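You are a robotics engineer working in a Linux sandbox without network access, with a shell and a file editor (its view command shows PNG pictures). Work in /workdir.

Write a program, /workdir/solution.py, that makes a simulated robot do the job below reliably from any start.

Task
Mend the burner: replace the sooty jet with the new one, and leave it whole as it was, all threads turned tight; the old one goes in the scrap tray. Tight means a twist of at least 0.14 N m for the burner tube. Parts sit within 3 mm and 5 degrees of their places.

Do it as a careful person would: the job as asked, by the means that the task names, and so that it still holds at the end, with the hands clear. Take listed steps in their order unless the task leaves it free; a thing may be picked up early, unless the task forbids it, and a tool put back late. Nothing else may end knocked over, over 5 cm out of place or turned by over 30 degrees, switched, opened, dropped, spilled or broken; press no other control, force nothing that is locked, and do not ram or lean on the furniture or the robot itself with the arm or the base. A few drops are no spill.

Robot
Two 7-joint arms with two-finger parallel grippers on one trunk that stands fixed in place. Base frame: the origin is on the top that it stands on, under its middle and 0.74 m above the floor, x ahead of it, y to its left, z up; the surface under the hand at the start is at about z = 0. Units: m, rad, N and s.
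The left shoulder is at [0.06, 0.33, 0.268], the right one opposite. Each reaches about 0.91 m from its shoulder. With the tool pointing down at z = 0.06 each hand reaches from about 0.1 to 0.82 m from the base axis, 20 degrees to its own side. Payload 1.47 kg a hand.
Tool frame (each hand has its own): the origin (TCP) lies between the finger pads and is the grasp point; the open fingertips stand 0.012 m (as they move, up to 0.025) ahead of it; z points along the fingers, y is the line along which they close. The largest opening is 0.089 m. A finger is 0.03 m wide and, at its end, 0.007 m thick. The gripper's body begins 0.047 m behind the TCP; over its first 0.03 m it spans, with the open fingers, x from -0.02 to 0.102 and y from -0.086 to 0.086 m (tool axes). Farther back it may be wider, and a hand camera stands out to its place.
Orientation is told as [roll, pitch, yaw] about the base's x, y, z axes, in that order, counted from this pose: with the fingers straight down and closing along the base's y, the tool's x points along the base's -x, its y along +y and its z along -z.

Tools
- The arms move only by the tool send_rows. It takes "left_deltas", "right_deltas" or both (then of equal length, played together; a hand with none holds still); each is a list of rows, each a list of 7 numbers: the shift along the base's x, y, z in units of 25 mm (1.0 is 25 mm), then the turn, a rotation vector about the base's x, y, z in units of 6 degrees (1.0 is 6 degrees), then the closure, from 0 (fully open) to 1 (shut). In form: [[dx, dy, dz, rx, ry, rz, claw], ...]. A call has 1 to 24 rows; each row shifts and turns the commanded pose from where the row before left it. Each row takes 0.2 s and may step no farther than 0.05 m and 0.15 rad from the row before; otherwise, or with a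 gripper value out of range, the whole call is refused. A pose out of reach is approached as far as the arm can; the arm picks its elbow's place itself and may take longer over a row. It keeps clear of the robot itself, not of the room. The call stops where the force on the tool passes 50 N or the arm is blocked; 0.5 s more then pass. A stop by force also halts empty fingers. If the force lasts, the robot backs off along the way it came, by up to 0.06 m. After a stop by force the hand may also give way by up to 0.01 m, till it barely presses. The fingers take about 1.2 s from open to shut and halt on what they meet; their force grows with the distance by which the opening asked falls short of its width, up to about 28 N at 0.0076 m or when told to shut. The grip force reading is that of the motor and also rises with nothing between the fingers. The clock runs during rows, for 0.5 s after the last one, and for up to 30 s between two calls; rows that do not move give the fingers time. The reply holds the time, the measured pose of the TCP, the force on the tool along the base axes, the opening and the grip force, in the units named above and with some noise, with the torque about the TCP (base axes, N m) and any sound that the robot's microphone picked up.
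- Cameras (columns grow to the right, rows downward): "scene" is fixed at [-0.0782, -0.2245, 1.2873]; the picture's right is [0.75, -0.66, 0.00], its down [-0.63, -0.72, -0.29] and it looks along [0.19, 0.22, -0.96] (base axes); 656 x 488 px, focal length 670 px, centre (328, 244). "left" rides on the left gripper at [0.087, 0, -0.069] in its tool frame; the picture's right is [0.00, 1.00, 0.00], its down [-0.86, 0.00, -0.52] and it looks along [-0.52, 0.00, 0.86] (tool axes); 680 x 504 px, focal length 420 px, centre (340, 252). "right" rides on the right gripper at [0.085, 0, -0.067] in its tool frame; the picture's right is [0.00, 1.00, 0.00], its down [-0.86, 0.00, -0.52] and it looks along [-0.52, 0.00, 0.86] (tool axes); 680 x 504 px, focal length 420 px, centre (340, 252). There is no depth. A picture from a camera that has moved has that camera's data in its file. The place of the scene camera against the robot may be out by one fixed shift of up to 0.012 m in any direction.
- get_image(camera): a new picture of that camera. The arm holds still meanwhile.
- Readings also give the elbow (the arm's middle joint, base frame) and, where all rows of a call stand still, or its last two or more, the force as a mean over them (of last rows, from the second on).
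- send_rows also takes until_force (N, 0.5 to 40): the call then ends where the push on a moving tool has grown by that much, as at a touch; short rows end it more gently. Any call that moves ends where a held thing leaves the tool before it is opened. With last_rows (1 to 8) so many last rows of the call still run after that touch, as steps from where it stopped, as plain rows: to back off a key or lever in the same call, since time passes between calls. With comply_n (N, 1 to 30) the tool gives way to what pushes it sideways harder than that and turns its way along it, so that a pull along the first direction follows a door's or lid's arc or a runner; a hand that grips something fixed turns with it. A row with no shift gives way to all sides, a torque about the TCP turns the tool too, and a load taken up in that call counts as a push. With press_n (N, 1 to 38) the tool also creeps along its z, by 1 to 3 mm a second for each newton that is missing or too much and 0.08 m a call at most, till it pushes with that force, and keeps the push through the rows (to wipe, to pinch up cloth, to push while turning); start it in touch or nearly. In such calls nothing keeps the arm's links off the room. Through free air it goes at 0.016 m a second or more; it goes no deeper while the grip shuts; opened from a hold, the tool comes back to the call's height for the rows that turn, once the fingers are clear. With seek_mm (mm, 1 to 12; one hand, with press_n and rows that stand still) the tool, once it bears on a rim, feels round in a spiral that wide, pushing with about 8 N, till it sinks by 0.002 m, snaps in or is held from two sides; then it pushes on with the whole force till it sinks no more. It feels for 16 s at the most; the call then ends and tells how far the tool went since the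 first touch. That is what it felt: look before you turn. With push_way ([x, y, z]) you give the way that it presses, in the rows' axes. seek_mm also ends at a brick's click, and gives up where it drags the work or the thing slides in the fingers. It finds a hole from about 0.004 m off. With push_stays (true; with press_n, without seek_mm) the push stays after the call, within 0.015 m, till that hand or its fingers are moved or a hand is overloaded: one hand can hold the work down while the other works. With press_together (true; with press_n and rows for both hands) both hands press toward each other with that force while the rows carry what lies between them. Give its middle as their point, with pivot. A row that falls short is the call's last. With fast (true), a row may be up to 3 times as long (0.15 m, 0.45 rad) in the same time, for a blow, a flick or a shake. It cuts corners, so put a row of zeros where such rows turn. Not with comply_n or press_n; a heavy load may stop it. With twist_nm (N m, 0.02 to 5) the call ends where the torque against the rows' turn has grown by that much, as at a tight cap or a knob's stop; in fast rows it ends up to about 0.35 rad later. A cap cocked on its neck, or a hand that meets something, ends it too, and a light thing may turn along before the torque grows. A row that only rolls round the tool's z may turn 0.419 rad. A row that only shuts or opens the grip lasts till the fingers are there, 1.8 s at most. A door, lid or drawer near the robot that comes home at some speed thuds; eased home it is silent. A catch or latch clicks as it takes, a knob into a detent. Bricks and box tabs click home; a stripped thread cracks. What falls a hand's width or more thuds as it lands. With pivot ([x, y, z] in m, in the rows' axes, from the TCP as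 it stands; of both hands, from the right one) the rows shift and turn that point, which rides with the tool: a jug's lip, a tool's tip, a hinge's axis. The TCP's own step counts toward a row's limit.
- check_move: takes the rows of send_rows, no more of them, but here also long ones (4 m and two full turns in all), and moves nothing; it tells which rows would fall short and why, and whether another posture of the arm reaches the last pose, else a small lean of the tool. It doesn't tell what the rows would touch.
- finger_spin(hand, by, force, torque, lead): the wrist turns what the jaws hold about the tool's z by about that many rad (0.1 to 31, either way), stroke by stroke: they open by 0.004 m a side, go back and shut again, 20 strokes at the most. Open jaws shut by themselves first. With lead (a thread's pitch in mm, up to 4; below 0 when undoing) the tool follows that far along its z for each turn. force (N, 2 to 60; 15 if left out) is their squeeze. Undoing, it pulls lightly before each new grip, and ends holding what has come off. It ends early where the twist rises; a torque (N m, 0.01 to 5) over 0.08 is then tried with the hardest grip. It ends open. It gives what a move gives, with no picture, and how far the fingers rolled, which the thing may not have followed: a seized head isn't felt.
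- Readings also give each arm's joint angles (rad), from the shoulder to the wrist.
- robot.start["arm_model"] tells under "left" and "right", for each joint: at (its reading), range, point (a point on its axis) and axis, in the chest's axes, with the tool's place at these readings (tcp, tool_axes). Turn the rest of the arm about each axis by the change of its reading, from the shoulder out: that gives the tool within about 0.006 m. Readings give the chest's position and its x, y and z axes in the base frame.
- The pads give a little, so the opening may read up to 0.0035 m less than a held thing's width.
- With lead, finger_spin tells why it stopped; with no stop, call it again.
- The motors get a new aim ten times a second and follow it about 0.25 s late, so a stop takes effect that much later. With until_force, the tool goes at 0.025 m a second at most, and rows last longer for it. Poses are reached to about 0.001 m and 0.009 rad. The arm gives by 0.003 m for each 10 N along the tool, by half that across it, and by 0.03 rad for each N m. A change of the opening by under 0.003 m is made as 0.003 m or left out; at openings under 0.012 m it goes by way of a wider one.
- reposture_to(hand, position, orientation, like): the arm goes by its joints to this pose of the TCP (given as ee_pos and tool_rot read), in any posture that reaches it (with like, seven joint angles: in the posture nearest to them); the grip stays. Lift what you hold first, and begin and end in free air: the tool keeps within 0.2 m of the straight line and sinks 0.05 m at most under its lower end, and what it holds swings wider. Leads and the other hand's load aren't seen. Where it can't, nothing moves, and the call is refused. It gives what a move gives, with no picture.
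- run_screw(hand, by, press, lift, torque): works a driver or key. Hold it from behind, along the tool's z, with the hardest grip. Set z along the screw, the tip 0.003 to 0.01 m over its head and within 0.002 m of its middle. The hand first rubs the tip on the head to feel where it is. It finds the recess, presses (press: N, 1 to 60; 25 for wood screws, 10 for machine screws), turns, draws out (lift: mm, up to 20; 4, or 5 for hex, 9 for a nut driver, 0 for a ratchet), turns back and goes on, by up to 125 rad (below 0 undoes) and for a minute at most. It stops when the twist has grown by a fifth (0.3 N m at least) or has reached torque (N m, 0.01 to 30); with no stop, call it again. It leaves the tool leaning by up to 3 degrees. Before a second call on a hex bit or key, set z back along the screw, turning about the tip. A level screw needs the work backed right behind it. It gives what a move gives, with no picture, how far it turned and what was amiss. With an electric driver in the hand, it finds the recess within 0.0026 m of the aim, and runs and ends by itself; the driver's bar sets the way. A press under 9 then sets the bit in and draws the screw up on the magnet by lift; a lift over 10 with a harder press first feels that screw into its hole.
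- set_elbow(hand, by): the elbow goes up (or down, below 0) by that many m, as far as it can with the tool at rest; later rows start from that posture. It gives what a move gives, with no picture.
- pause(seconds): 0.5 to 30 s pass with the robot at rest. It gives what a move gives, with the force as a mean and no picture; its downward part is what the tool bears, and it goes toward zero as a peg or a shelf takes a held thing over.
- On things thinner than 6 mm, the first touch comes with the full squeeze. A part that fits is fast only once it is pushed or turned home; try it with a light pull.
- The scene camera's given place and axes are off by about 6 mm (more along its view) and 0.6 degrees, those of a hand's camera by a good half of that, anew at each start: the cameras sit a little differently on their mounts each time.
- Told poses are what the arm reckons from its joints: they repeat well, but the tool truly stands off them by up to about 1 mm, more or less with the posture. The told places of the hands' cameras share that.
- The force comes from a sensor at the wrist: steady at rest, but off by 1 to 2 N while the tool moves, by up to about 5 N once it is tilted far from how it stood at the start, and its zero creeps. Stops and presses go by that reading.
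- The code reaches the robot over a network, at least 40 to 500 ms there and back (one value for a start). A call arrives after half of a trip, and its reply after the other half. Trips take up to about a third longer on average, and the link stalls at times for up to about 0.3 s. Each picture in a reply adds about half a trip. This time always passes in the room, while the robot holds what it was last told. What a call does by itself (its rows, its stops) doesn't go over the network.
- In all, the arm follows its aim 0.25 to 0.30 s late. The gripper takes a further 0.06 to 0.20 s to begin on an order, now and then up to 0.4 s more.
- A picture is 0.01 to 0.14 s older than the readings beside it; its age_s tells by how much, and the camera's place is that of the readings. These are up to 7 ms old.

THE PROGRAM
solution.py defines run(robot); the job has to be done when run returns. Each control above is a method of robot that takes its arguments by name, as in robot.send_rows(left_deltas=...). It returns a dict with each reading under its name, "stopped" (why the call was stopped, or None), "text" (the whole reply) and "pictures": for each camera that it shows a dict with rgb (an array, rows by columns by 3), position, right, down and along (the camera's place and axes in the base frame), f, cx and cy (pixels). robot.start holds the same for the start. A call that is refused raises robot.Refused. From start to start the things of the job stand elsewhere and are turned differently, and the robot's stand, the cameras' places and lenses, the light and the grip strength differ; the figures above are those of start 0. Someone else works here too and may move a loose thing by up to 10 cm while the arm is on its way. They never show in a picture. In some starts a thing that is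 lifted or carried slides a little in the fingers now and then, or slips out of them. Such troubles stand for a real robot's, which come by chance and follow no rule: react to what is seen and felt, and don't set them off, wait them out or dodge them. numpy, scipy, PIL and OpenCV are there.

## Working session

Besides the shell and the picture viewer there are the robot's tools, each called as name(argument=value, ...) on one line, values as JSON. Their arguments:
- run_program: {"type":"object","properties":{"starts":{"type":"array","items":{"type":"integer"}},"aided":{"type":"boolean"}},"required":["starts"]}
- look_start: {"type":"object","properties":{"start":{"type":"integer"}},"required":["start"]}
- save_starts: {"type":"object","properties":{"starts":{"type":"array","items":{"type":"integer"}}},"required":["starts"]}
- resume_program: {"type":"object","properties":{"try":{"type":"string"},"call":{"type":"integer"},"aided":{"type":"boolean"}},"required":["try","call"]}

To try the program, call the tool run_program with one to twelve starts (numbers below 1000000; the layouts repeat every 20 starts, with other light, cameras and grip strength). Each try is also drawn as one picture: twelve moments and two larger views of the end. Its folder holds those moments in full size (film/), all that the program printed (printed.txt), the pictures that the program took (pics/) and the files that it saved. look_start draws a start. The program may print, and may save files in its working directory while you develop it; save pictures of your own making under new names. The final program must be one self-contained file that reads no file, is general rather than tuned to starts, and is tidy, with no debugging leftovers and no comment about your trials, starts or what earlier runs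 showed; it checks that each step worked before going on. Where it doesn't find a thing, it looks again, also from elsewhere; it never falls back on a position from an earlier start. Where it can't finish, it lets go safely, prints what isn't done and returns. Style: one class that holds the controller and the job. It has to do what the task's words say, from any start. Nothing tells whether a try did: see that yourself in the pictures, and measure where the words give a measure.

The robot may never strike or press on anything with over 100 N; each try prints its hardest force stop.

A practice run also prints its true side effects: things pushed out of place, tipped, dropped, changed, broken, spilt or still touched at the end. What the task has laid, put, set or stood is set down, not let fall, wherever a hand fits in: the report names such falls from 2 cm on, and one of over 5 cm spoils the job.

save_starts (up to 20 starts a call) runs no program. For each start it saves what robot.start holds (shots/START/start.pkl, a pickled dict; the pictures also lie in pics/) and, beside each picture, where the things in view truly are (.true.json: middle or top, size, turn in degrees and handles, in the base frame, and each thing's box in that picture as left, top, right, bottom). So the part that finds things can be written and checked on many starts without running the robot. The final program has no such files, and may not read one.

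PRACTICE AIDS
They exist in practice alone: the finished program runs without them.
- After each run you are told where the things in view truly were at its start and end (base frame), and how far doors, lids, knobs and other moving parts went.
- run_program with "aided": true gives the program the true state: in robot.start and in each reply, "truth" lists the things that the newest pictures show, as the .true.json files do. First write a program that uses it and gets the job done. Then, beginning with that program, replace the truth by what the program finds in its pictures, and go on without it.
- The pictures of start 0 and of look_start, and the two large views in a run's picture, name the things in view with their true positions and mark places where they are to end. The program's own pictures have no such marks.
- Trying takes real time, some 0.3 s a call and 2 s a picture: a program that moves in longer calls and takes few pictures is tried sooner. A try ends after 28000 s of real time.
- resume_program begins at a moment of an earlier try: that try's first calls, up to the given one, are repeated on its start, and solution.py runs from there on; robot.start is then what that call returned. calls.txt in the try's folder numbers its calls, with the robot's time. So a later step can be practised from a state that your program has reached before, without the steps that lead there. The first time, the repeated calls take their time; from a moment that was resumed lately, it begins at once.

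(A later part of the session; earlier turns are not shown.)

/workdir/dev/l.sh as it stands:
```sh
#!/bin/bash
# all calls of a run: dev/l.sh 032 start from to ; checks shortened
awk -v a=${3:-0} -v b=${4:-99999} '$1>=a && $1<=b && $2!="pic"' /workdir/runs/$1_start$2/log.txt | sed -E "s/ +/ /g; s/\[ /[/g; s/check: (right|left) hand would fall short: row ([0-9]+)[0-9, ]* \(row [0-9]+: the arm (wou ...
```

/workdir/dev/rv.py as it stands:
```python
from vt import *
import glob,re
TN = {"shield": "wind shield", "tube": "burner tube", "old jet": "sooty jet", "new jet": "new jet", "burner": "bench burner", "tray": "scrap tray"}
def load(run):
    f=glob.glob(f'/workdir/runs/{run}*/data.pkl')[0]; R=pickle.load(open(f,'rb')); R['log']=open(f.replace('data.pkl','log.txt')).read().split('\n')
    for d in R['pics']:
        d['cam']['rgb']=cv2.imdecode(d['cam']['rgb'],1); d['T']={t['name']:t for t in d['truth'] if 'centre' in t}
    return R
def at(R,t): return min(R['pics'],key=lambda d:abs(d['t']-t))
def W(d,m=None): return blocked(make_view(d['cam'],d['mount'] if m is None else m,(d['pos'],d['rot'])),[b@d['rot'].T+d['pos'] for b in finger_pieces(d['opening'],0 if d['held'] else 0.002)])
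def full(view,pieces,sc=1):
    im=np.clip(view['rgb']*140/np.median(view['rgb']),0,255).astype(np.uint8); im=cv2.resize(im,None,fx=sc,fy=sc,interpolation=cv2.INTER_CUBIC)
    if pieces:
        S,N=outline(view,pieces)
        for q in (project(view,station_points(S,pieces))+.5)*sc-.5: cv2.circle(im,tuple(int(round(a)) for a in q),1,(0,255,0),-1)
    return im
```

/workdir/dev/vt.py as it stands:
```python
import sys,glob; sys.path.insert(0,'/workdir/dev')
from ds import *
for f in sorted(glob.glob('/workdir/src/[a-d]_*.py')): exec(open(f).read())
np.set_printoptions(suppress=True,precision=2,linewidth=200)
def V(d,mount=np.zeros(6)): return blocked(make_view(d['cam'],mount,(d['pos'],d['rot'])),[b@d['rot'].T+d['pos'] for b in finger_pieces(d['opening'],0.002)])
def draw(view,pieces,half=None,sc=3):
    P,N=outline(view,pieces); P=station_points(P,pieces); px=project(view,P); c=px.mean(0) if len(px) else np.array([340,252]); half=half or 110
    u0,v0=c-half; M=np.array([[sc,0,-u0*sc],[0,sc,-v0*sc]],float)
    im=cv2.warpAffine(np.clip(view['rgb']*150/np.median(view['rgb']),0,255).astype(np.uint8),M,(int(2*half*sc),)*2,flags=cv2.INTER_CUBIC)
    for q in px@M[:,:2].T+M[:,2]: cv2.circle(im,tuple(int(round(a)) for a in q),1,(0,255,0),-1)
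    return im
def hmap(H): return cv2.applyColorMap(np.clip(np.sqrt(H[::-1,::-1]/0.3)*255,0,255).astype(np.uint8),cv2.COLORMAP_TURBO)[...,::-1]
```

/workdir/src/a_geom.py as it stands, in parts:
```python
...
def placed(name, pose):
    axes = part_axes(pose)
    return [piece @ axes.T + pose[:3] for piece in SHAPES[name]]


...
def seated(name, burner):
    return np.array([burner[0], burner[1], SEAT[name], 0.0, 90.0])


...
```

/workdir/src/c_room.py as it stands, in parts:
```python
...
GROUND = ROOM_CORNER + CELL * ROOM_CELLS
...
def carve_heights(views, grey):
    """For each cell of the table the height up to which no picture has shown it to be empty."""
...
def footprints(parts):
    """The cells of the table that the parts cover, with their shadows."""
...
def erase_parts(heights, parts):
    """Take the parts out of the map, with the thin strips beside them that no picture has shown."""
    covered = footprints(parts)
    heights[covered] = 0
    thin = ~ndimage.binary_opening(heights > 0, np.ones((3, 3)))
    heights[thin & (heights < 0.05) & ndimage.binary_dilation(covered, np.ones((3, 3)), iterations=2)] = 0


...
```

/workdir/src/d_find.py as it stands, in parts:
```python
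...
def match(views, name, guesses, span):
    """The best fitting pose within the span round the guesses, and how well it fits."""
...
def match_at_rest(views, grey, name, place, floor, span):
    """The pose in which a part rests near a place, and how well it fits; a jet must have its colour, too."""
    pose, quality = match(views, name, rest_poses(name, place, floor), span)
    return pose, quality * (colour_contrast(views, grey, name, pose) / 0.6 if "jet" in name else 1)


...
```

```bash
cd /workdir; t=$(grep -m1 "#! the shield slipped" runs/065_start116/log.txt | awk '{print $1}'); echo $t; W=200 dev/l.sh 065 116 $(python -c "print($t-12)") $(python -c "print($t+48)") | grep -v fast | uniq -c | head -50; grep -n -B3 "#! the left" runs/065_start173/log.txt | cut -c1-300
```

```text
355.7
      1  344.4 r n2 p=[332.9 142.4 190.2] r=[0.1 -0.2 119.7] F=[-0.5, 0.1, 0.1] Tz=0.0 op=46.4 q=[56 16 4 103 -1 61 121] el=535 
      1  344.4 # confirm burner [334.8 143.5 38. 0. 90. ] q=0.83 err [0.8 0.5 0. ] y-91 t0
      1  344.4 # seat tube [334.8 143.4 104.4 0. 90. ] q=0.70 err [0.8 0.4 0.4] y96 t0
      1  344.4 ## put_shield_back call 240
      1  346.7 r n6 p=[229.5 120.2 146.7] r=[-0.1 -0.1 150.1] F=[-0.6, 0.1, 0.1] Tz=0.0 op=80.3 q=[59 8 11 122 -2 50 100] el=551 
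      1  347.5 r n1 p=[228.5 119.4 145.7] r=[0.1 0.3 150. ] F=[-0.4, 0.5, 0.2] Tz=0.0 op=80.3 q=[59 8 11 122 -2 51 101] el=551 
      1  347.5 # confirm shield [229.1 120.5 51. 4.5 90. ] q=0.53 err [0.1 0.5 0. ] y-115 t0
      1  348.5 r n1 p=[228.9 120.4 131.4] r=[0.1 0.3 150. ] F=[-0.3, 0.4, 0.1] Tz=0.0 op=80.3 q=[59 9 11 122 -3 48 101] el=549 
      1  351.3 r n11 {until_force: 3.0} p=[228.6 120. 77.8] r=[0.2 0.3 150. ] F=[-0.4, 0.0, 0.3] Tz=0.0 op=80.3 q=[59 15 10 125 -5 40 103] el=537 
      1  353.2 r n1 p=[228.5 120.1 77.9] r=[0.2 0.3 150.1] F=[0.1, 0.1, 0.0] Tz=0.0 op=55.1 q=[59 15 10 125 -5 40 103] el=537 
      1  355.7 r n9 p=[267.9 128.6 238.2] r=[0.1 0.1 159. ] F=[-0.2, 0.0, 0.0] Tz=0.0 op=4.1 q=[56 6 11 108 -1 66 88] el=554 heard: thud | stopped in row 7 (right hand): the held thing left the tool; the comm
      1  355.7 #! the shield slipped out of the fingers
      1  372.3 # likely shield [3. -2. 27. 257. 0.] 0.37; [0. -257. 27. 296. 0.] 0.42; [208. 94. 51. 0. 90.] 0.50; [572. -159. 27. 2. 0.] 0.29; [273. 292. 27. 181. 0.] 0.36; [277. 311. 27. 270. 0.] 0.30; [272
      1  386.4 r n10 p=[180.2 111. 161.6] r=[0. 10.2 -29.9] F=[0.0, 0.4, 0.4] Tz=0.01 op=0.0 q=[51 1 20 128 13 50 -87] el=560 
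      1  387.3 r n1 p=[180.6 109.4 162. ] r=[0.2 9.9 -29.9] F=[0.0, 0.1, -0.2] Tz=0.0 op=0.0 q=[51 1 20 129 12 49 -87] el=560 
      1  390.9 r n12 p=[223.7 121. 161.6] r=[0. 9.9 -120.3] F=[-0.3, 0.0, 0.0] Tz=0.0 op=0.0 q=[49 1 21 131 -3 39 13] el=561 
      1  390.9 # find shield [206.4 98. 51. 0. 90. ] q=0.19 err [-1.6 4. 0. ] y-123 t0
      1  394.2 r n10 p=[89.9 -205.5 269.5] r=[-0.2 10.2 -149.8] F=[-0.1, 0.3, 0.0] Tz=0.0 op=0.0 q=[58 -89 14 161 9 99 31] el=322 
      1  394.2 # find shield [-6.3 -262. 27. 315.9 0. ] q=0.30 err [-214.3 -356. -24. ] y-123 t0
      1  397.2 # find shield [10.2 2.7 27. 90.6 0. ] q=0.36 err [-197.8 -91.3 -24. ] y-123 t0
      1  401.2 #! neither hand gets at the shield
177- 256.3 pic 34
178- 256.3 # confirm burner [234.7 145.1  38.    0.   90. ] q=0.83 err [0.7 0.1 0. ] y-89 t0
179- 257.4 l n1  p=[240.4 200.  115.2] r=[ -0.1 -42.3 -94.8] F=[-0.2, 0.3, 0.3] Tz=0.0 op=89.0 q=[-20 -45  19 177  58  73  45] el=509 left hand out of reach, approached as far as the arm can: row 1 (row 1: the arm would meet the robot's body; short by 0.025 m and 0.0 rad)
180: 257.4 #! the left hand did not get where it was sent
--
189- 280.2 pic 35
190- 280.2 # confirm burner [234.9 144.7  38.    0.   90. ] q=0.83 err [ 0.9 -0.3  0. ] y-89 t0
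191- 281.3 l n1  p=[239.3 197.5 113.1] r=[ -0.1 -42.  -94.9] F=[-0.3, 0.3, 0.2] Tz=0.02 op=89.0 q=[-24 -47  24 177  61  76  44] el=504 left hand out of reach, approached as far as the arm can: row 1 (row 1: the arm would meet the robot's body; short by 0.022 m and 0.0 rad)
192: 281.3 #! the left hand did not get where it was sent
--
202- 304.9 pic 36
203- 304.9 # confirm burner [235.1 145.   38.    0.   90. ] q=0.83 err [ 1.1 -0.   0. ] y-89 t0
204- 305.9 l n1  p=[239.3 199.8 115.1] r=[  0.1 -41.8 -95.2] F=[-0.1, 0.6, 0.1] Tz=0.01 op=89.0 q=[-22 -47  21 177  59  74  45] el=505 left hand out of reach, approached as far as the arm can: row 1 (row 1: the arm would meet the robot's body; short by 0.025 m and 0.0 rad)
205: 305.9 #! the left hand did not get where it was sent
```

View /workdir/runs/065_start116/film.png

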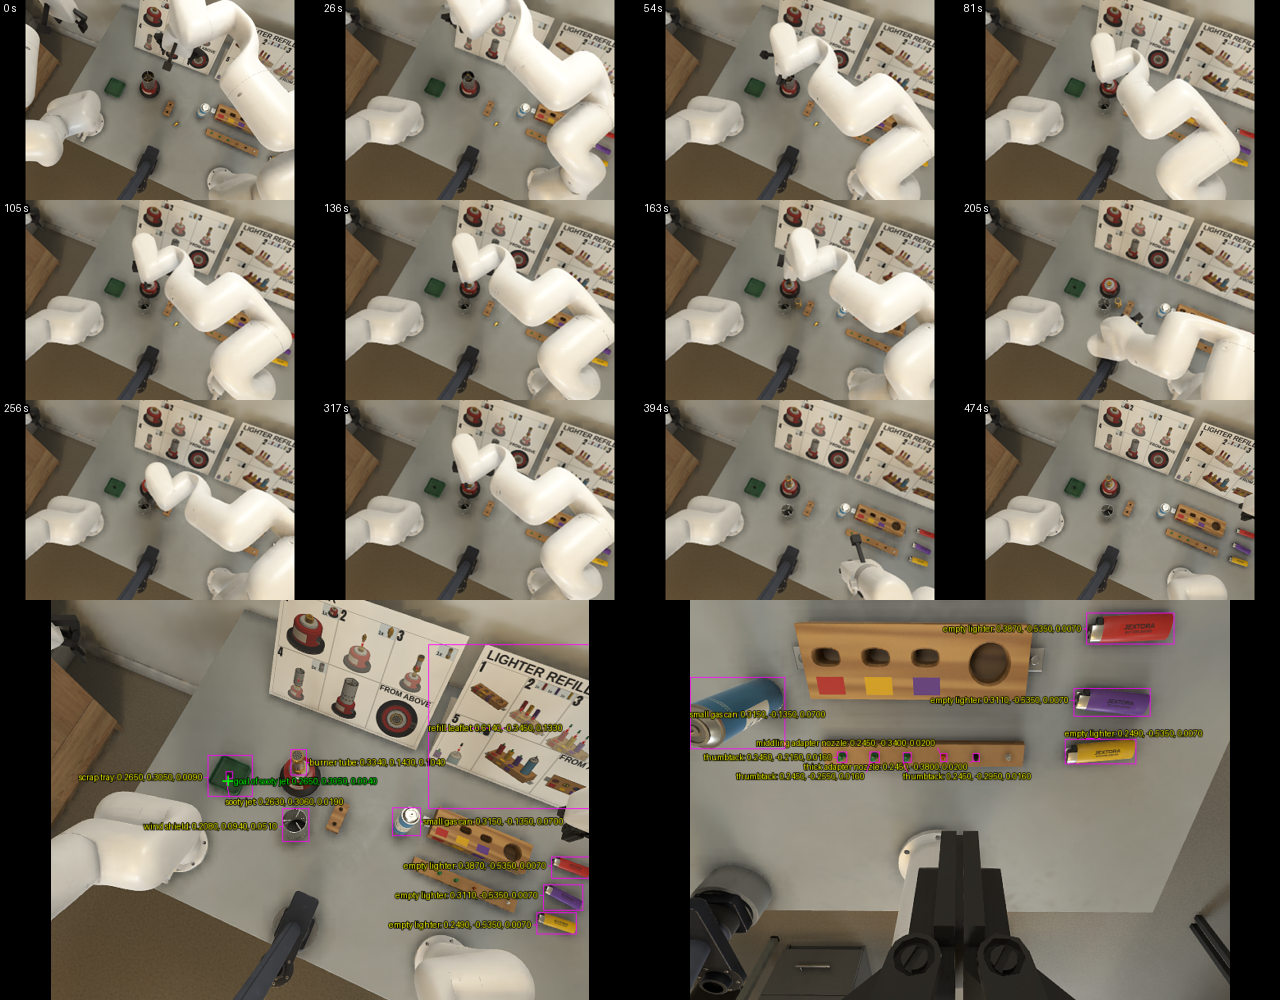

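```bash
cd /workdir; cat src/d_find.py; cat src/c_room.py | sed -n 1,200p
```

```text
# ---------------------------------------------------------------------------------------------
# Recognising the parts

# Shield and tube have air holes near the foot: the radius of that band and where it begins and ends (mm).
AIR_HOLES = {"shield": (27.4, -42, -16), "tube": (12.2, -19, -5)}
FINGERTIPS_IN_CAMERA = np.array([0.0, 0.02, 0.107])


def burner_pieces(place, top):
    """The pieces of the burner that the outermost part on it leaves to be seen."""
    return placed("burner", standing("burner", place))[:{"shield": 2, "tube": 3}.get(top, 4)]


def whole_burner(place):
    return burner_pieces(place, "shield") + placed("shield", seated("shield", place))


def match_burner(views, guess, top, span):
    """The burner's pose within the span round the guess, and how well it fits."""
    if top:
        cover = [np.vstack([piece, piece + 0.006 * UP]) for piece in placed(top, seated(top, guess))]
        views = [blocked(view, cover) for view in views]
    shift, _ = best_shift(views, burner_pieces(guess, top), level_shifts(span, max(0.001, span / 16)))
    return fit(views, lambda values: burner_pieces(values, top), guess + [*shift, 0, 0], [0.003, 0.003, 0, 0, 0])


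def mount_from_fingertips(views):
    """The camera's mounting error as far as the wide open fingertips tell it."""
    median = np.median([view["rgb"] for view in views], axis=0).mean(2, keepdims=True).repeat(3, 2)
    view = with_edges(views[0], np.clip(median, 0.4 * np.median(median), 0.8 * np.median(median)))
    place, axes = view["tool"]
    tips = [box(-0.0147, 0.0147, side * 0.0446, side * 0.0523, -0.0046, 0.0104) @ axes.T + place for side in (1, -1)]
    correct_view(view, np.zeros(6))
    shifts = box(-0.012, 0.012, -0.012, 0.012, -0.018, 0.018, spacing=0.0012) @ view["axes"]
    shift = -1000 * view["axes"] @ best_shift([view], tips, shifts)[0]

    def model(mount):
        correct_view(view, mount)
        return tips

    return fit([view], model, [*shift, 0, 0, 0], [2, 2, 2, 0, 0, 6], (8, 6, 4, 3, 2))[0]


def calibrate(views, place, mount):
    """Fit the whole burner's place, and the camera's turn about the fingertips, to views from all round."""
    views = [dict(view) for view in views if len(outline(view, whole_burner(place))[0]) > 60]

    def turned_mount(values):
        turn = np.array([*values[2:], 0])
        return mount + [*np.cross(FINGERTIPS_IN_CAMERA, turn), *turn]

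    def model(values):
        for view in views:
            correct_view(view, turned_mount(values))
        return whole_burner(values)

    shift, _ = best_shift(views, model([*place[:2], 0, 0]), level_shifts(0.024, 0.0015))
    values, quality = fit(views, model, [*(place[:2] + shift[:2]), 0, 0], [0.003, 0.003, 5, 5], (8, 6, 4, 3, 2, 2))
    return standing("burner", values), turned_mount(values), quality


def rest_poses(name, place, floor=0.0):
    """The ways in which a part may have come to rest at a place."""
    if name == "burner":
        return [standing(name, place)]
    if name == "tray":
        return [standing(name, place, heading) for heading in range(0, 90, 10)]
    height = floor + (0.006 if "jet" in name else RADIUS[name])
    return [np.array([place[0], place[1], height, heading, 0.0]) for heading in range(0, 360, 15)] + [
        raised(standing(name, place), floor)]


def settled(name, pose):
    """The pose that a part takes when it is let go of on the table."""
    if lies(pose):
        return rest_poses(name, pose)[0] + [0, 0, 0, bearing(part_axes(pose)[:, 2]), 0]
    return standing(name, pose, pose[3])


def askew_poses(name, burner):
    """The ways in which a part may have come to rest on the burner without being in its seat."""
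    seat = seated(name, burner)
    if name == "shield":
        return [raised(seat, 0.005)] + [seat + [*(0.00045 * lean * toward(side) + 0.004 * UP), side, -lean]
                                        for side in range(0, 360, 30) for lean in (6, 12)]
    if name == "tube":
        return []
    return [np.array([*(seat[:2] + 0.018 * toward(side)[:2]), 0.069, side + turn, 0.0])
            for side in range(0, 360, 20) for turn in (60, 90, 120, -60, -90, -120)]


def match(views, name, guesses, span):
    """The best fitting pose within the span round the guesses, and how well it fits."""
    shifts, rough = level_shifts(span, max(0.001, span / 16)), []
    for guess in guesses:
        shift, share = best_shift(views, placed(name, guess), shifts)
        rough.append((share, guess + [*shift, 0, 0]))
    fits = []
    for _, pose in sorted(rough, key=lambda entry: -entry[0])[:4]:
        turns = name == "tray" or lies(pose)
        fits.append(fit(views, lambda values: placed(name, values), pose, [0.003, 0.003, 0, 8 * turns, 0], (4, 3, 2, 2)))
    return max(fits, key=lambda entry: entry[1], default=(None, 0.0))


def brightness(view, points):
    """Relative brightness of the picture at a 2-d array of points, and where they are in view."""
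    pixels = project(view, points)
    return np.log(lookup(view["rgb"], pixels).mean(2) + 10), lookup(view["open"], pixels) > 0


def vane_bearing(views, shield):
    """The direction of one of the three vanes in the top of a standing shield."""
    angles = np.arange(0, 360, 1.5)
    top = shield[:3] + UP * HALF_LENGTH["shield"]
    spokes = np.array([[top + radius * toward(angle) for radius in np.linspace(0.012, 0.024, 7)] for angle in angles])
    across = np.array([0.0022 * toward(angle + 90) for angle in angles])[:, None]
    ridge = np.zeros(len(angles))
    for view in views:
        (left, _), (middle, seen), (right, _) = (brightness(view, spokes + side * across) for side in (-1, 0, 1))
        ridge += (np.clip(middle - np.maximum(left, right), -0.1, 0.4) * seen).mean(1)
    return angles[ndimage.gaussian_filter1d(ridge.reshape(3, -1).sum(0), 1, mode="wrap").argmax()]


def flipped(pose):
    return pose + [0, 0, 0, 180, 0] if lies(pose) else pose * [1, 1, 1, 1, -1]


def colour_contrast(views, grey, name, pose):
    """How much more of a part's colour the pictures show inside its outline than close round it."""
    coloured, area = np.zeros(2), np.ones(2)
    for view in views:
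        shape, mask = np.zeros_like(view["open"]), colour_mask(view, grey, name)
        for piece in placed(name, pose):
            cv2.fillConvexPoly(shape, cv2.convexHull(np.round(project(view, piece) * 16).astype(np.int32)), 1, shift=4)
        zones = np.array([shape, cv2.dilate(shape, np.ones((21, 21))) - cv2.dilate(shape, np.ones((7, 7)))]) * view["open"]
        coloured, area = coloured + (zones * mask).sum((1, 2)), area + zones.sum((1, 2))
    inside, around = coloured / area
    return inside - around


def match_at_rest(views, grey, name, place, floor, span):
    """The pose in which a part rests near a place, and how well it fits; a jet must have its colour, too."""
    pose, quality = match(views, name, rest_poses(name, place, floor), span)
    return pose, quality * (colour_contrast(views, grey, name, pose) / 0.6 if "jet" in name else 1)


def hole_evidence(views, name, pose):
    """How much the pictures show of air holes where a shield or tube in this pose has them."""
    radius, low, high = AIR_HOLES[name]
    axes = part_axes(pose)
    band = turned(*[(radius, z) for z in np.linspace(low, high, 12)], sides=90).reshape(12, 90, 3)
    points, outward = band @ axes.T + pose[:3], band * [1, 1, 0] @ axes.T * 1000 / radius
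    total = 0.0
    for view in views:
        sight = view["place"] - points
        facing = (sight * outward).sum(2) > 0.3 * np.linalg.norm(sight, axis=2)
        light, seen = brightness(view, points)
        total += (np.abs(light - np.median(light, axis=0)) * facing * seen.all(0)).sum()
    return total


def foot_down(views, name, pose):
    """The pose, turned end for end if the pictures show the foot of the part at its other end."""
    ends, evidence = zip(*(match(views, name, [end], 0.003) for end in (pose, flipped(pose))))
    if name in AIR_HOLES:
        evidence = [hole_evidence(views, name, end) for end in ends]
    return ends[int(evidence[1] > (evidence[0] if lies(pose) else 2 * evidence[0] + 1))]


# ---------------------------------------------------------------------------------------------
# The table and what stands on it

CELL = 0.005
ROOM_CORNER = np.array([-0.10, -0.45, 0.0])
ROOM_CELLS = np.stack(np.meshgrid(np.arange(170), np.arange(200), [0], indexing="ij"), -1)[:, :, 0]
GROUND = ROOM_CORNER + CELL * ROOM_CELLS
LEVELS = 60

# Hue, its spread, and least saturation of the parts that have a colour; the old jet is merely dark.
COLOURS = {"burner": (3, 14, 0.35), "tray": (127, 25, 0.2), "new jet": (42, 10, 0.3), "tube": (42, 10, 0.3)}


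def table_colour(views):
    return np.median(np.vstack([view["rgb"][::8, ::8][view["open"][::8, ::8] > 0] for view in views]), axis=0)


def colour_mask(view, grey, name):
    hsv = cv2.cvtColor((view["rgb"] / grey).astype(np.float32), cv2.COLOR_RGB2HSV)
    if name == "old jet":
        return (hsv[..., 2] < 0.45) * ((hsv[..., 1] < 0.2) | (np.abs(wrap(hsv[..., 0] - 20)) < 50)) * view["open"]
    hue, spread, least = COLOURS[name]
    return (np.clip(2 - 2 * np.abs(wrap(hsv[..., 0] - hue)) / spread, 0, 1)
            * np.clip((hsv[..., 1] - least) / 0.15, 0, 1) * (hsv[..., 2] > 0.25) * view["open"])


def smooth_regions(view, grey):
    """The smooth regions of a picture that have the table's colour, each with its own number."""
    rough = np.sqrt(sum(cv2.GaussianBlur(slope, (0, 0), 1.0).mean(2) ** 2 for slope in view["slope"]))
    hsv = cv2.cvtColor((view["rgb"] / grey).astype(np.float32), cv2.COLOR_RGB2HSV)
    smooth = (rough < 0.013) & (cv2.blur(hsv[..., 1], (5, 5)) < 0.2) & (view["open"] > 0)
    labels, _ = ndimage.label(ndimage.binary_erosion(smooth, iterations=3))
    kept = [label for label in np.flatnonzero(np.bincount(labels.ravel()) > 0.004 * labels.size)
            if 0.6 < np.median(hsv[..., 2][labels == label]) < 1.3]
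    return labels * np.isin(labels, kept)


def bare_table(view, regions, known):
    """The pixels that show bare table: the wide regions, and small ones in front of ground known to be bare."""
    in_front = lookup(regions.astype(np.float32), project(view, GROUND))
    table = [label for label in np.unique(regions)[1:] if (regions == label).mean() > 0.08
             or known[in_front == label].sum() > 0.97 * (in_front == label).sum()]
    return ndimage.binary_dilation(np.isin(regions, table), iterations=5).astype(np.uint8)


def carve_heights(views, grey):
    """For each cell of the table the height up to which no picture has shown it to be empty."""
    regions = [smooth_regions(view, grey) for view in views]
    heights = np.full(GROUND.shape[:2], LEVELS * CELL)
    for levels in ([0], CELL * np.arange(LEVELS)[::-1]):
        tables = [bare_table(view, found, heights == 0) for view, found in zip(views, regions)]
        for level in levels:
            empty = sum(lookup(table, project(view, GROUND + level * UP)) for view, table in zip(views, tables))
            heights[empty > 0] = level
    return heights


def footprints(parts):
    """The cells of the table that the parts cover, with their shadows."""
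    cells = np.zeros(GROUND.shape[:2], np.uint8)
    for name, pose in parts.items():
        corners = (np.vstack(placed(name, pose)) - ROOM_CORNER)[:, [1, 0]] / CELL
        cv2.fillConvexPoly(cells, cv2.convexHull(np.round(corners).astype(np.int32)), 1)
    return ndimage.binary_dilation(cells, np.ones((3, 3)), iterations=2)


def erase_parts(heights, parts):
    """Take the parts out of the map, with the thin strips beside them that no picture has shown."""
    covered = footprints(parts)
    heights[covered] = 0
    thin = ~ndimage.binary_opening(heights > 0, np.ones((3, 3)))
    heights[thin & (heights < 0.05) & ndimage.binary_dilation(covered, np.ones((3, 3)), iterations=2)] = 0


def add_robot_stand(heights):
    """Enter the robot's trunk, which hides what is close round it, and the feet of its arms."""
    x, y = GROUND[..., 0], GROUND[..., 1]
    heights[(x < 0.075) & (np.abs(y) < 0.085)] = 0
    heights[np.hypot(x, y) < 0.05] = 0.045
    heights[(x < 0.035) & (np.abs(y) < 0.026)] = 0.13
    for shoulder in SHOULDERS.values():
        foot = np.hypot(x - shoulder[0], y - shoulder[1]) < 0.075
        heights[foot] = np.maximum(heights[foot], 0.03)


def peaks(score, count, least):
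    """Places of the highest local maxima of a map over the table."""
    tops = np.argwhere((score == ndimage.maximum_filter(score, 7)) & (score > least))
    return [GROUND[i, j] for i, j in sorted(tops, key=lambda top: -score[tuple(top)])[:count]]


def blob_map(views, masks, height, radius):
    """How well the pictures agree that a masked blob of this radius is at each place and height."""
    total, seen = 0.0, 0.0
    for view, mask in zip(views, masks):
        pixels = project(view, GROUND + height * UP)
        size = radius * view["f"] / (view["place"][2] - height)
        small = cv2.resize(mask.astype(np.float32), None, fx=0.5, fy=0.5, interpolation=cv2.INTER_AREA)
        blob = cv2.GaussianBlur(small, (0, 0), size / 3) - cv2.GaussianBlur(small, (0, 0), size)
        visible = lookup(view["open"], pixels)
        total, seen = total + np.sqrt(np.maximum(lookup(blob, pixels / 2), 0)) * visible, seen + visible
    return total / (seen + 0.5)
```

```bash
cd /workdir/dev; cat ../src/b_vis.py; cat > q.py <<'E'
from rv import *
R=load('065_start116')
ds=[at(R,387.3),at(R,390.9)]; V=[W(d) for d in ds]
true=np.array([.208,.094,.051,0,90])
print(match(V,'shield',[true],0.008), match_at_rest(V,R['grey'],'shield',true,0,0.008))
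cv2.imwrite('a.png',cv2.cvtColor(np.hstack([full(v,placed('shield',true)) for v in V]),cv2.COLOR_RGB2BGR))
E
python q.py
```

```text
# ---------------------------------------------------------------------------------------------
# Pictures

def make_view(picture, mount, tool):
    """A camera picture, the place and axes of the tool that carried the camera, and the picture's edges."""
    view = {"told place": np.array(picture["position"], float),
            "told axes": np.array([picture["right"], picture["down"], picture["along"]], float),
            "f": picture["f"], "centre": np.array([picture["cx"], picture["cy"]], float), "tool": tool}
    correct_view(view, mount)
    return with_edges(view, picture["rgb"])


def with_edges(view, rgb):
    rgb = cv2.GaussianBlur(np.asarray(rgb, np.float32), (0, 0), 1.0)
    light = cv2.blur(rgb.mean(2), (41, 41))[..., None] + 15
    slope = [cv2.Sobel(rgb, cv2.CV_32F, dx, 1 - dx, scale=1 / 8) / light for dx in (1, 0)]
    return {**view, "rgb": rgb, "slope": slope, "open": np.ones(rgb.shape[:2], np.uint8)}


def blocked(view, pieces):
    """The view without the pixels that these convex pieces cover."""
    mask = view["open"].copy()
    for piece in pieces:
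        if ((piece - view["place"]) @ view["axes"][2]).min() > 0.01:
            cv2.fillConvexPoly(mask, cv2.convexHull(project(view, piece).astype(np.int32)), 0)
    return {**view, "open": mask}


def correct_view(view, mount):
    """Apply the camera's mounting error: a shift (mm) and a turn (mrad) in its own axes."""
    view["place"] = view["told place"] + mount[:3] @ view["told axes"] / 1000
    view["axes"] = Rotation.from_rotvec(mount[3:] / 1000).as_matrix().T @ view["told axes"]


def project(view, points):
    local = (points - view["place"]) @ view["axes"].T
    return view["centre"] + view["f"] * local[..., :2] / np.maximum(local[..., 2:], 0.01)


def lookup(image, pixels):
    """Values of an image at a 2-d array of pixels; zero outside it."""
    return cv2.remap(image, pixels.astype(np.float32), None, cv2.INTER_LINEAR)


def outline(view, pieces, spacing=4.0):
    """Stations along the visible outlines of the pieces, and their normals in the picture.

    A station is given by two of the pieces' corners and the share of the first; see station_points.
    """
    firsts = np.cumsum([0] + [len(piece) for piece in pieces])
    stations, normals, nearer = [], [], []
    for index in np.argsort([np.linalg.norm(piece.mean(0) - view["place"]) for piece in pieces]):
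        pixels = project(view, pieces[index])
        hull = cv2.convexHull(pixels.astype(np.float32), returnPoints=False)[:, 0]
        following = np.roll(hull, -1)
        sides = pixels[following] - pixels[hull]
        lengths = np.linalg.norm(sides, axis=1) + 1e-9
        outward = sides[:, ::-1] * [1, -1] / lengths[:, None]
        ends = np.cumsum(lengths)
        run = np.linspace(0, ends[-1], int(np.clip(ends[-1] / spacing, 16, 150)), endpoint=False)
        side = np.searchsorted(ends, run, side="right")
        share = (ends[side] - run) / lengths[side]
        at = pixels[following[side]] - share[:, None] * sides[side]
        seen = lookup(view["open"], at[None])[0] > 0
        for other_normals, other_offsets in nearer:
            seen &= (at @ other_normals.T - other_offsets).max(1) > 1.0
        nearer.append((outward, (outward * pixels[hull]).sum(1)))
        stations.append(np.column_stack([hull[side] + firsts[index], following[side] + firsts[index], share])[seen])
        normals.append(outward[side][seen])
    return np.vstack(stations), np.vstack(normals)


def station_points(stations, pieces):
    corners, share = np.vstack(pieces), stations[:, 2:]
    return corners[stations[:, 0].astype(int)] * share + corners[stations[:, 1].astype(int)] * (1 - share)


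def edge_strength(view, pixels, normals):
    """How strongly the picture changes across, rather than along, the outline (points x trials)."""
    gx, gy = (lookup(slope, pixels) for slope in view["slope"])
    nx, ny = normals[:, None, :1], normals[:, None, 1:]
    across, along = gx * nx + gy * ny, gy * nx - gx * ny
    return np.sqrt((across ** 2).mean(2)) - 0.8 * np.sqrt((along ** 2).mean(2))


def nearest_edges(view, points, normals, reach):
    """For each outline point the offset (px) to the likeliest edge along its normal, and a weight."""
    steps = np.arange(-reach - 1, reach + 1.5, 1.0)
    pixels = project(view, points)[:, None] + steps[:, None] * normals[:, None]
    strength = edge_strength(view, pixels, normals)
    before, here, after = strength[:, :-2], strength[:, 1:-1], strength[:, 2:]
    merit = np.where((here >= before) & (here > after), np.clip((here - 0.008) / 0.03, 0, 1), 0)
    rows = np.arange(len(points))
    best = (merit * np.abs(here) ** 0.25 * np.exp(-(steps[1:-1] / reach) ** 2)).argmax(1)
    bend = (before - 2 * here + after)[rows, best]
    fine = np.clip(0.5 * (before - after)[rows, best] / np.minimum(bend, -1e-6), -0.5, 0.5)
    return steps[1:-1][best] + fine, merit[rows, best]


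def fit(views, model, start, scales, reaches=(6, 4, 3, 2)):
    """Adjust the values that model(values) turns into pieces until their outlines lie on edges.

    scales: how far each value may plausibly be off. Returns the values and the share of the
    outline that found an edge.
    """
    start, scales = np.array(start, float), np.array(scales, float)
    spread = np.diag(scales)[scales > 0]
    steps, quality = np.zeros(len(spread)), 0.0
    for reach in reaches:
        pieces = model(start + steps @ spread)
        targets, matched = [], []
        for view in views:
            stations, normals = outline(view, pieces)
            if len(stations) >= 8:
                points = station_points(stations, pieces)
                offsets, weights = nearest_edges(view, points, normals, reach)
                goals = (project(view, points) * normals).sum(1) + offsets
                targets.append((view, stations, normals, goals, weights))
                matched.append(weights * np.exp(-(offsets / 1.5) ** 2))
        if not targets:
            return start, 0.0
        quality = np.concatenate(matched).sum() / (sum(map(len, matched)) + 8)

        def misfit(trial):
            moved = model(start + trial @ spread)
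            gaps = np.concatenate([weights * ((project(view, station_points(stations, moved)) * normals).sum(1) - goals)
                                   for view, stations, normals, goals, weights in targets])
            return np.concatenate([gaps / np.sqrt(np.hypot(1, 3 * gaps / reach)), trial])

        steps = least_squares(misfit, steps, max_nfev=5).x
    return start + steps @ spread, quality


def level_shifts(span, step):
    line = np.arange(-span, span + step / 2, step)
    return np.array([[x, y, 0] for x in line for y in line])


def best_shift(views, pieces, shifts):
    """The shift at which the outline of the pieces meets most edges, and their share."""
    total, count = np.zeros(len(shifts)), 10.0
    for view in views:
        stations, normals = outline(view, pieces, spacing=6.0)
        if len(stations):
            points = station_points(stations, pieces)
            strength = edge_strength(view, project(view, points[:, None] + shifts), normals)
            total += np.clip(strength / 0.03, 0, 1).sum(0)
            count += len(points)
    return shifts[total.argmax()], total.max() / count
(array([ 0.21,  0.1 ,  0.05,  0.  , 90.  ]), np.float64(0.19207110006466765)) (array([ 0.21,  0.1 ,  0.05,  0.  , 90.  ]), np.float64(0.19207110006466765))
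```

View /workdir/dev/a.png

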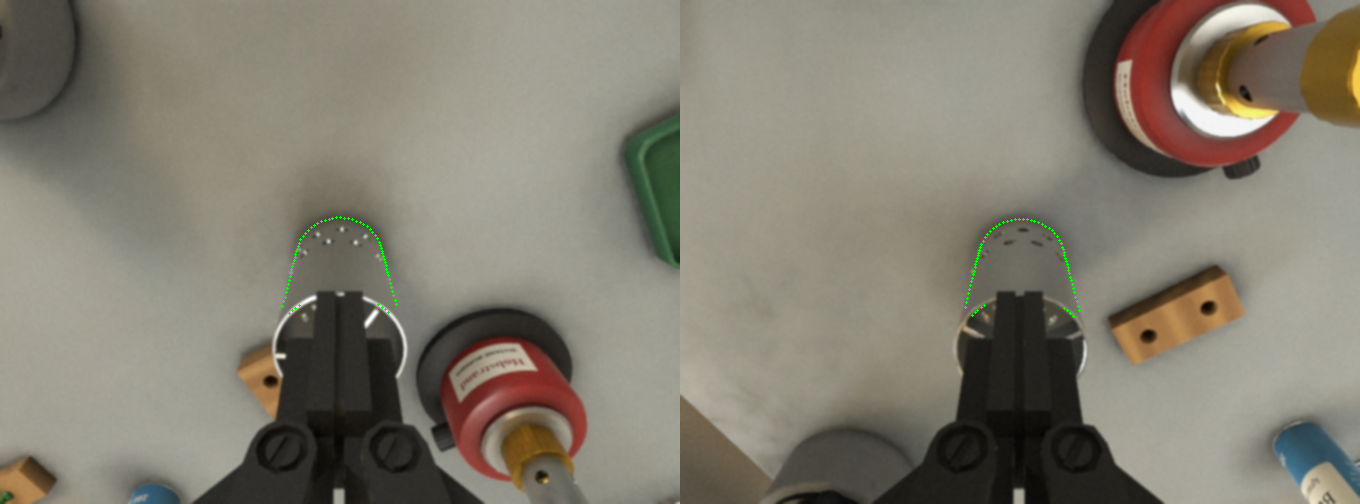

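```bash
cd /workdir/dev; cat > q.py <<'E'
from rv import *
import glob,re
for f in sorted(glob.glob('/workdir/runs/0[4-6]*/log.txt')):
    L=open(f).read().split('\n'); hits=[l for l in L if re.search('# likely (shield|tube|old jet)',l)]
    if not hits: continue
    R=load(f.split('/')[-2])
    if R['heights'] is None: continue
    first=[W(d,R['pics'][-1]['mount']) for d in R['pics'][:10]]
    if R['pics'][0]['t']>30: continue
    old=carve_heights(first,R['grey']); erase_parts(old,R['pics'][11]['parts'])
    for h in hits[:2]:
        t=float(h.split()[0]); name=re.search('likely (shield|tube|old jet)',h)[1]; i=[k for k,d in enumerate(R['pics']) if d['t']<=t+.01][-1]; ds=R['pics'][i-7:i+1]; V=[W(d) for d in ds]
        ev={**ds[-1]['parts'],**{n:seated(n,ds[-1]['parts']['burner']) for n in ds[-1]['fitted']}}
        new=(carve_heights(V,R['grey'])>0)&~ndimage.binary_dilation((old>0)|(R['heights']>0))&~footprints(ev)
        labels,count=ndimage.label(ndimage.binary_dilation(new,iterations=2)); isl=sorted([GROUND[new&(labels==l)] for l in range(1,count+1)],key=len,reverse=True)[:6]
        tr=[d['T'][TN[name]] for d in ds if TN[name] in d['T']]
        print(f.split('/')[-2],name,tr and (tr[-1]['centre'],tr[-1]['tilt']),[(len(s),*np.round(s.mean(0)[:2]*1000).astype(int).tolist()) for s in isl])
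E
python q.py
```

```text
043_start140 shield ([0.123, 0.05, 0.051], 0) [(128, 119, 54), (66, -28, -258), (59, 60, -435), (11, 368, -445), (5, 28, -97), (4, 65, -24)]
047_start147 old jet ([0.264, 0.303, 0.019], 0) [(198, -9, -261), (11, 320, 305), (9, 267, 145), (4, 276, 104), (3, 225, 150), (3, 288, -435)]
047_start151 tube ([0.382, 0.055, 0.015], 92) [(212, -14, -259), (163, 382, 58), (16, 268, -32), (14, 269, -269), (5, -16, 464), (5, 226, 260)]
055_start168 shield ([0.285, 0.268, 0.028], 90) [(306, 282, 269), (296, 110, -421), (220, -17, -264), (10, 683, -7), (8, 262, -271), (4, 98, -19)]
064_start166 shield ([0.157, 0.185, 0.051], 0) [(169, 156, 187), (26, -24, -241), (25, 295, -414), (15, 28, -86), (7, 270, 360), (5, 320, 298)]
064_start179 old jet ([0.262, 0.15, 0.006], 90) [(282, -15, -259), (40, 680, -8), (39, 266, 162), (26, 139, 18), (15, 224, 4), (9, 160, 207)]
065_start0 tube ([0.233, -0.005, 0.04], 0) [(180, -14, -264), (51, 227, 7), (23, 272, 202), (10, 160, 212), (10, 221, 260), (7, 64, 46)]
065_start116 shield ([0.208, 0.094, 0.051], 0) [(201, -4, -255), (123, 204, 100), (75, 616, -117), (13, 320, 300), (10, 272, 360), (4, 68, -32)]
065_start173 tube ([0.073, 0.197, 0.016], 92) [(259, -18, -262), (241, 53, 211), (21, 118, -78), (13, 142, 72), (2, 180, -132), (2, 200, -322)]
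```

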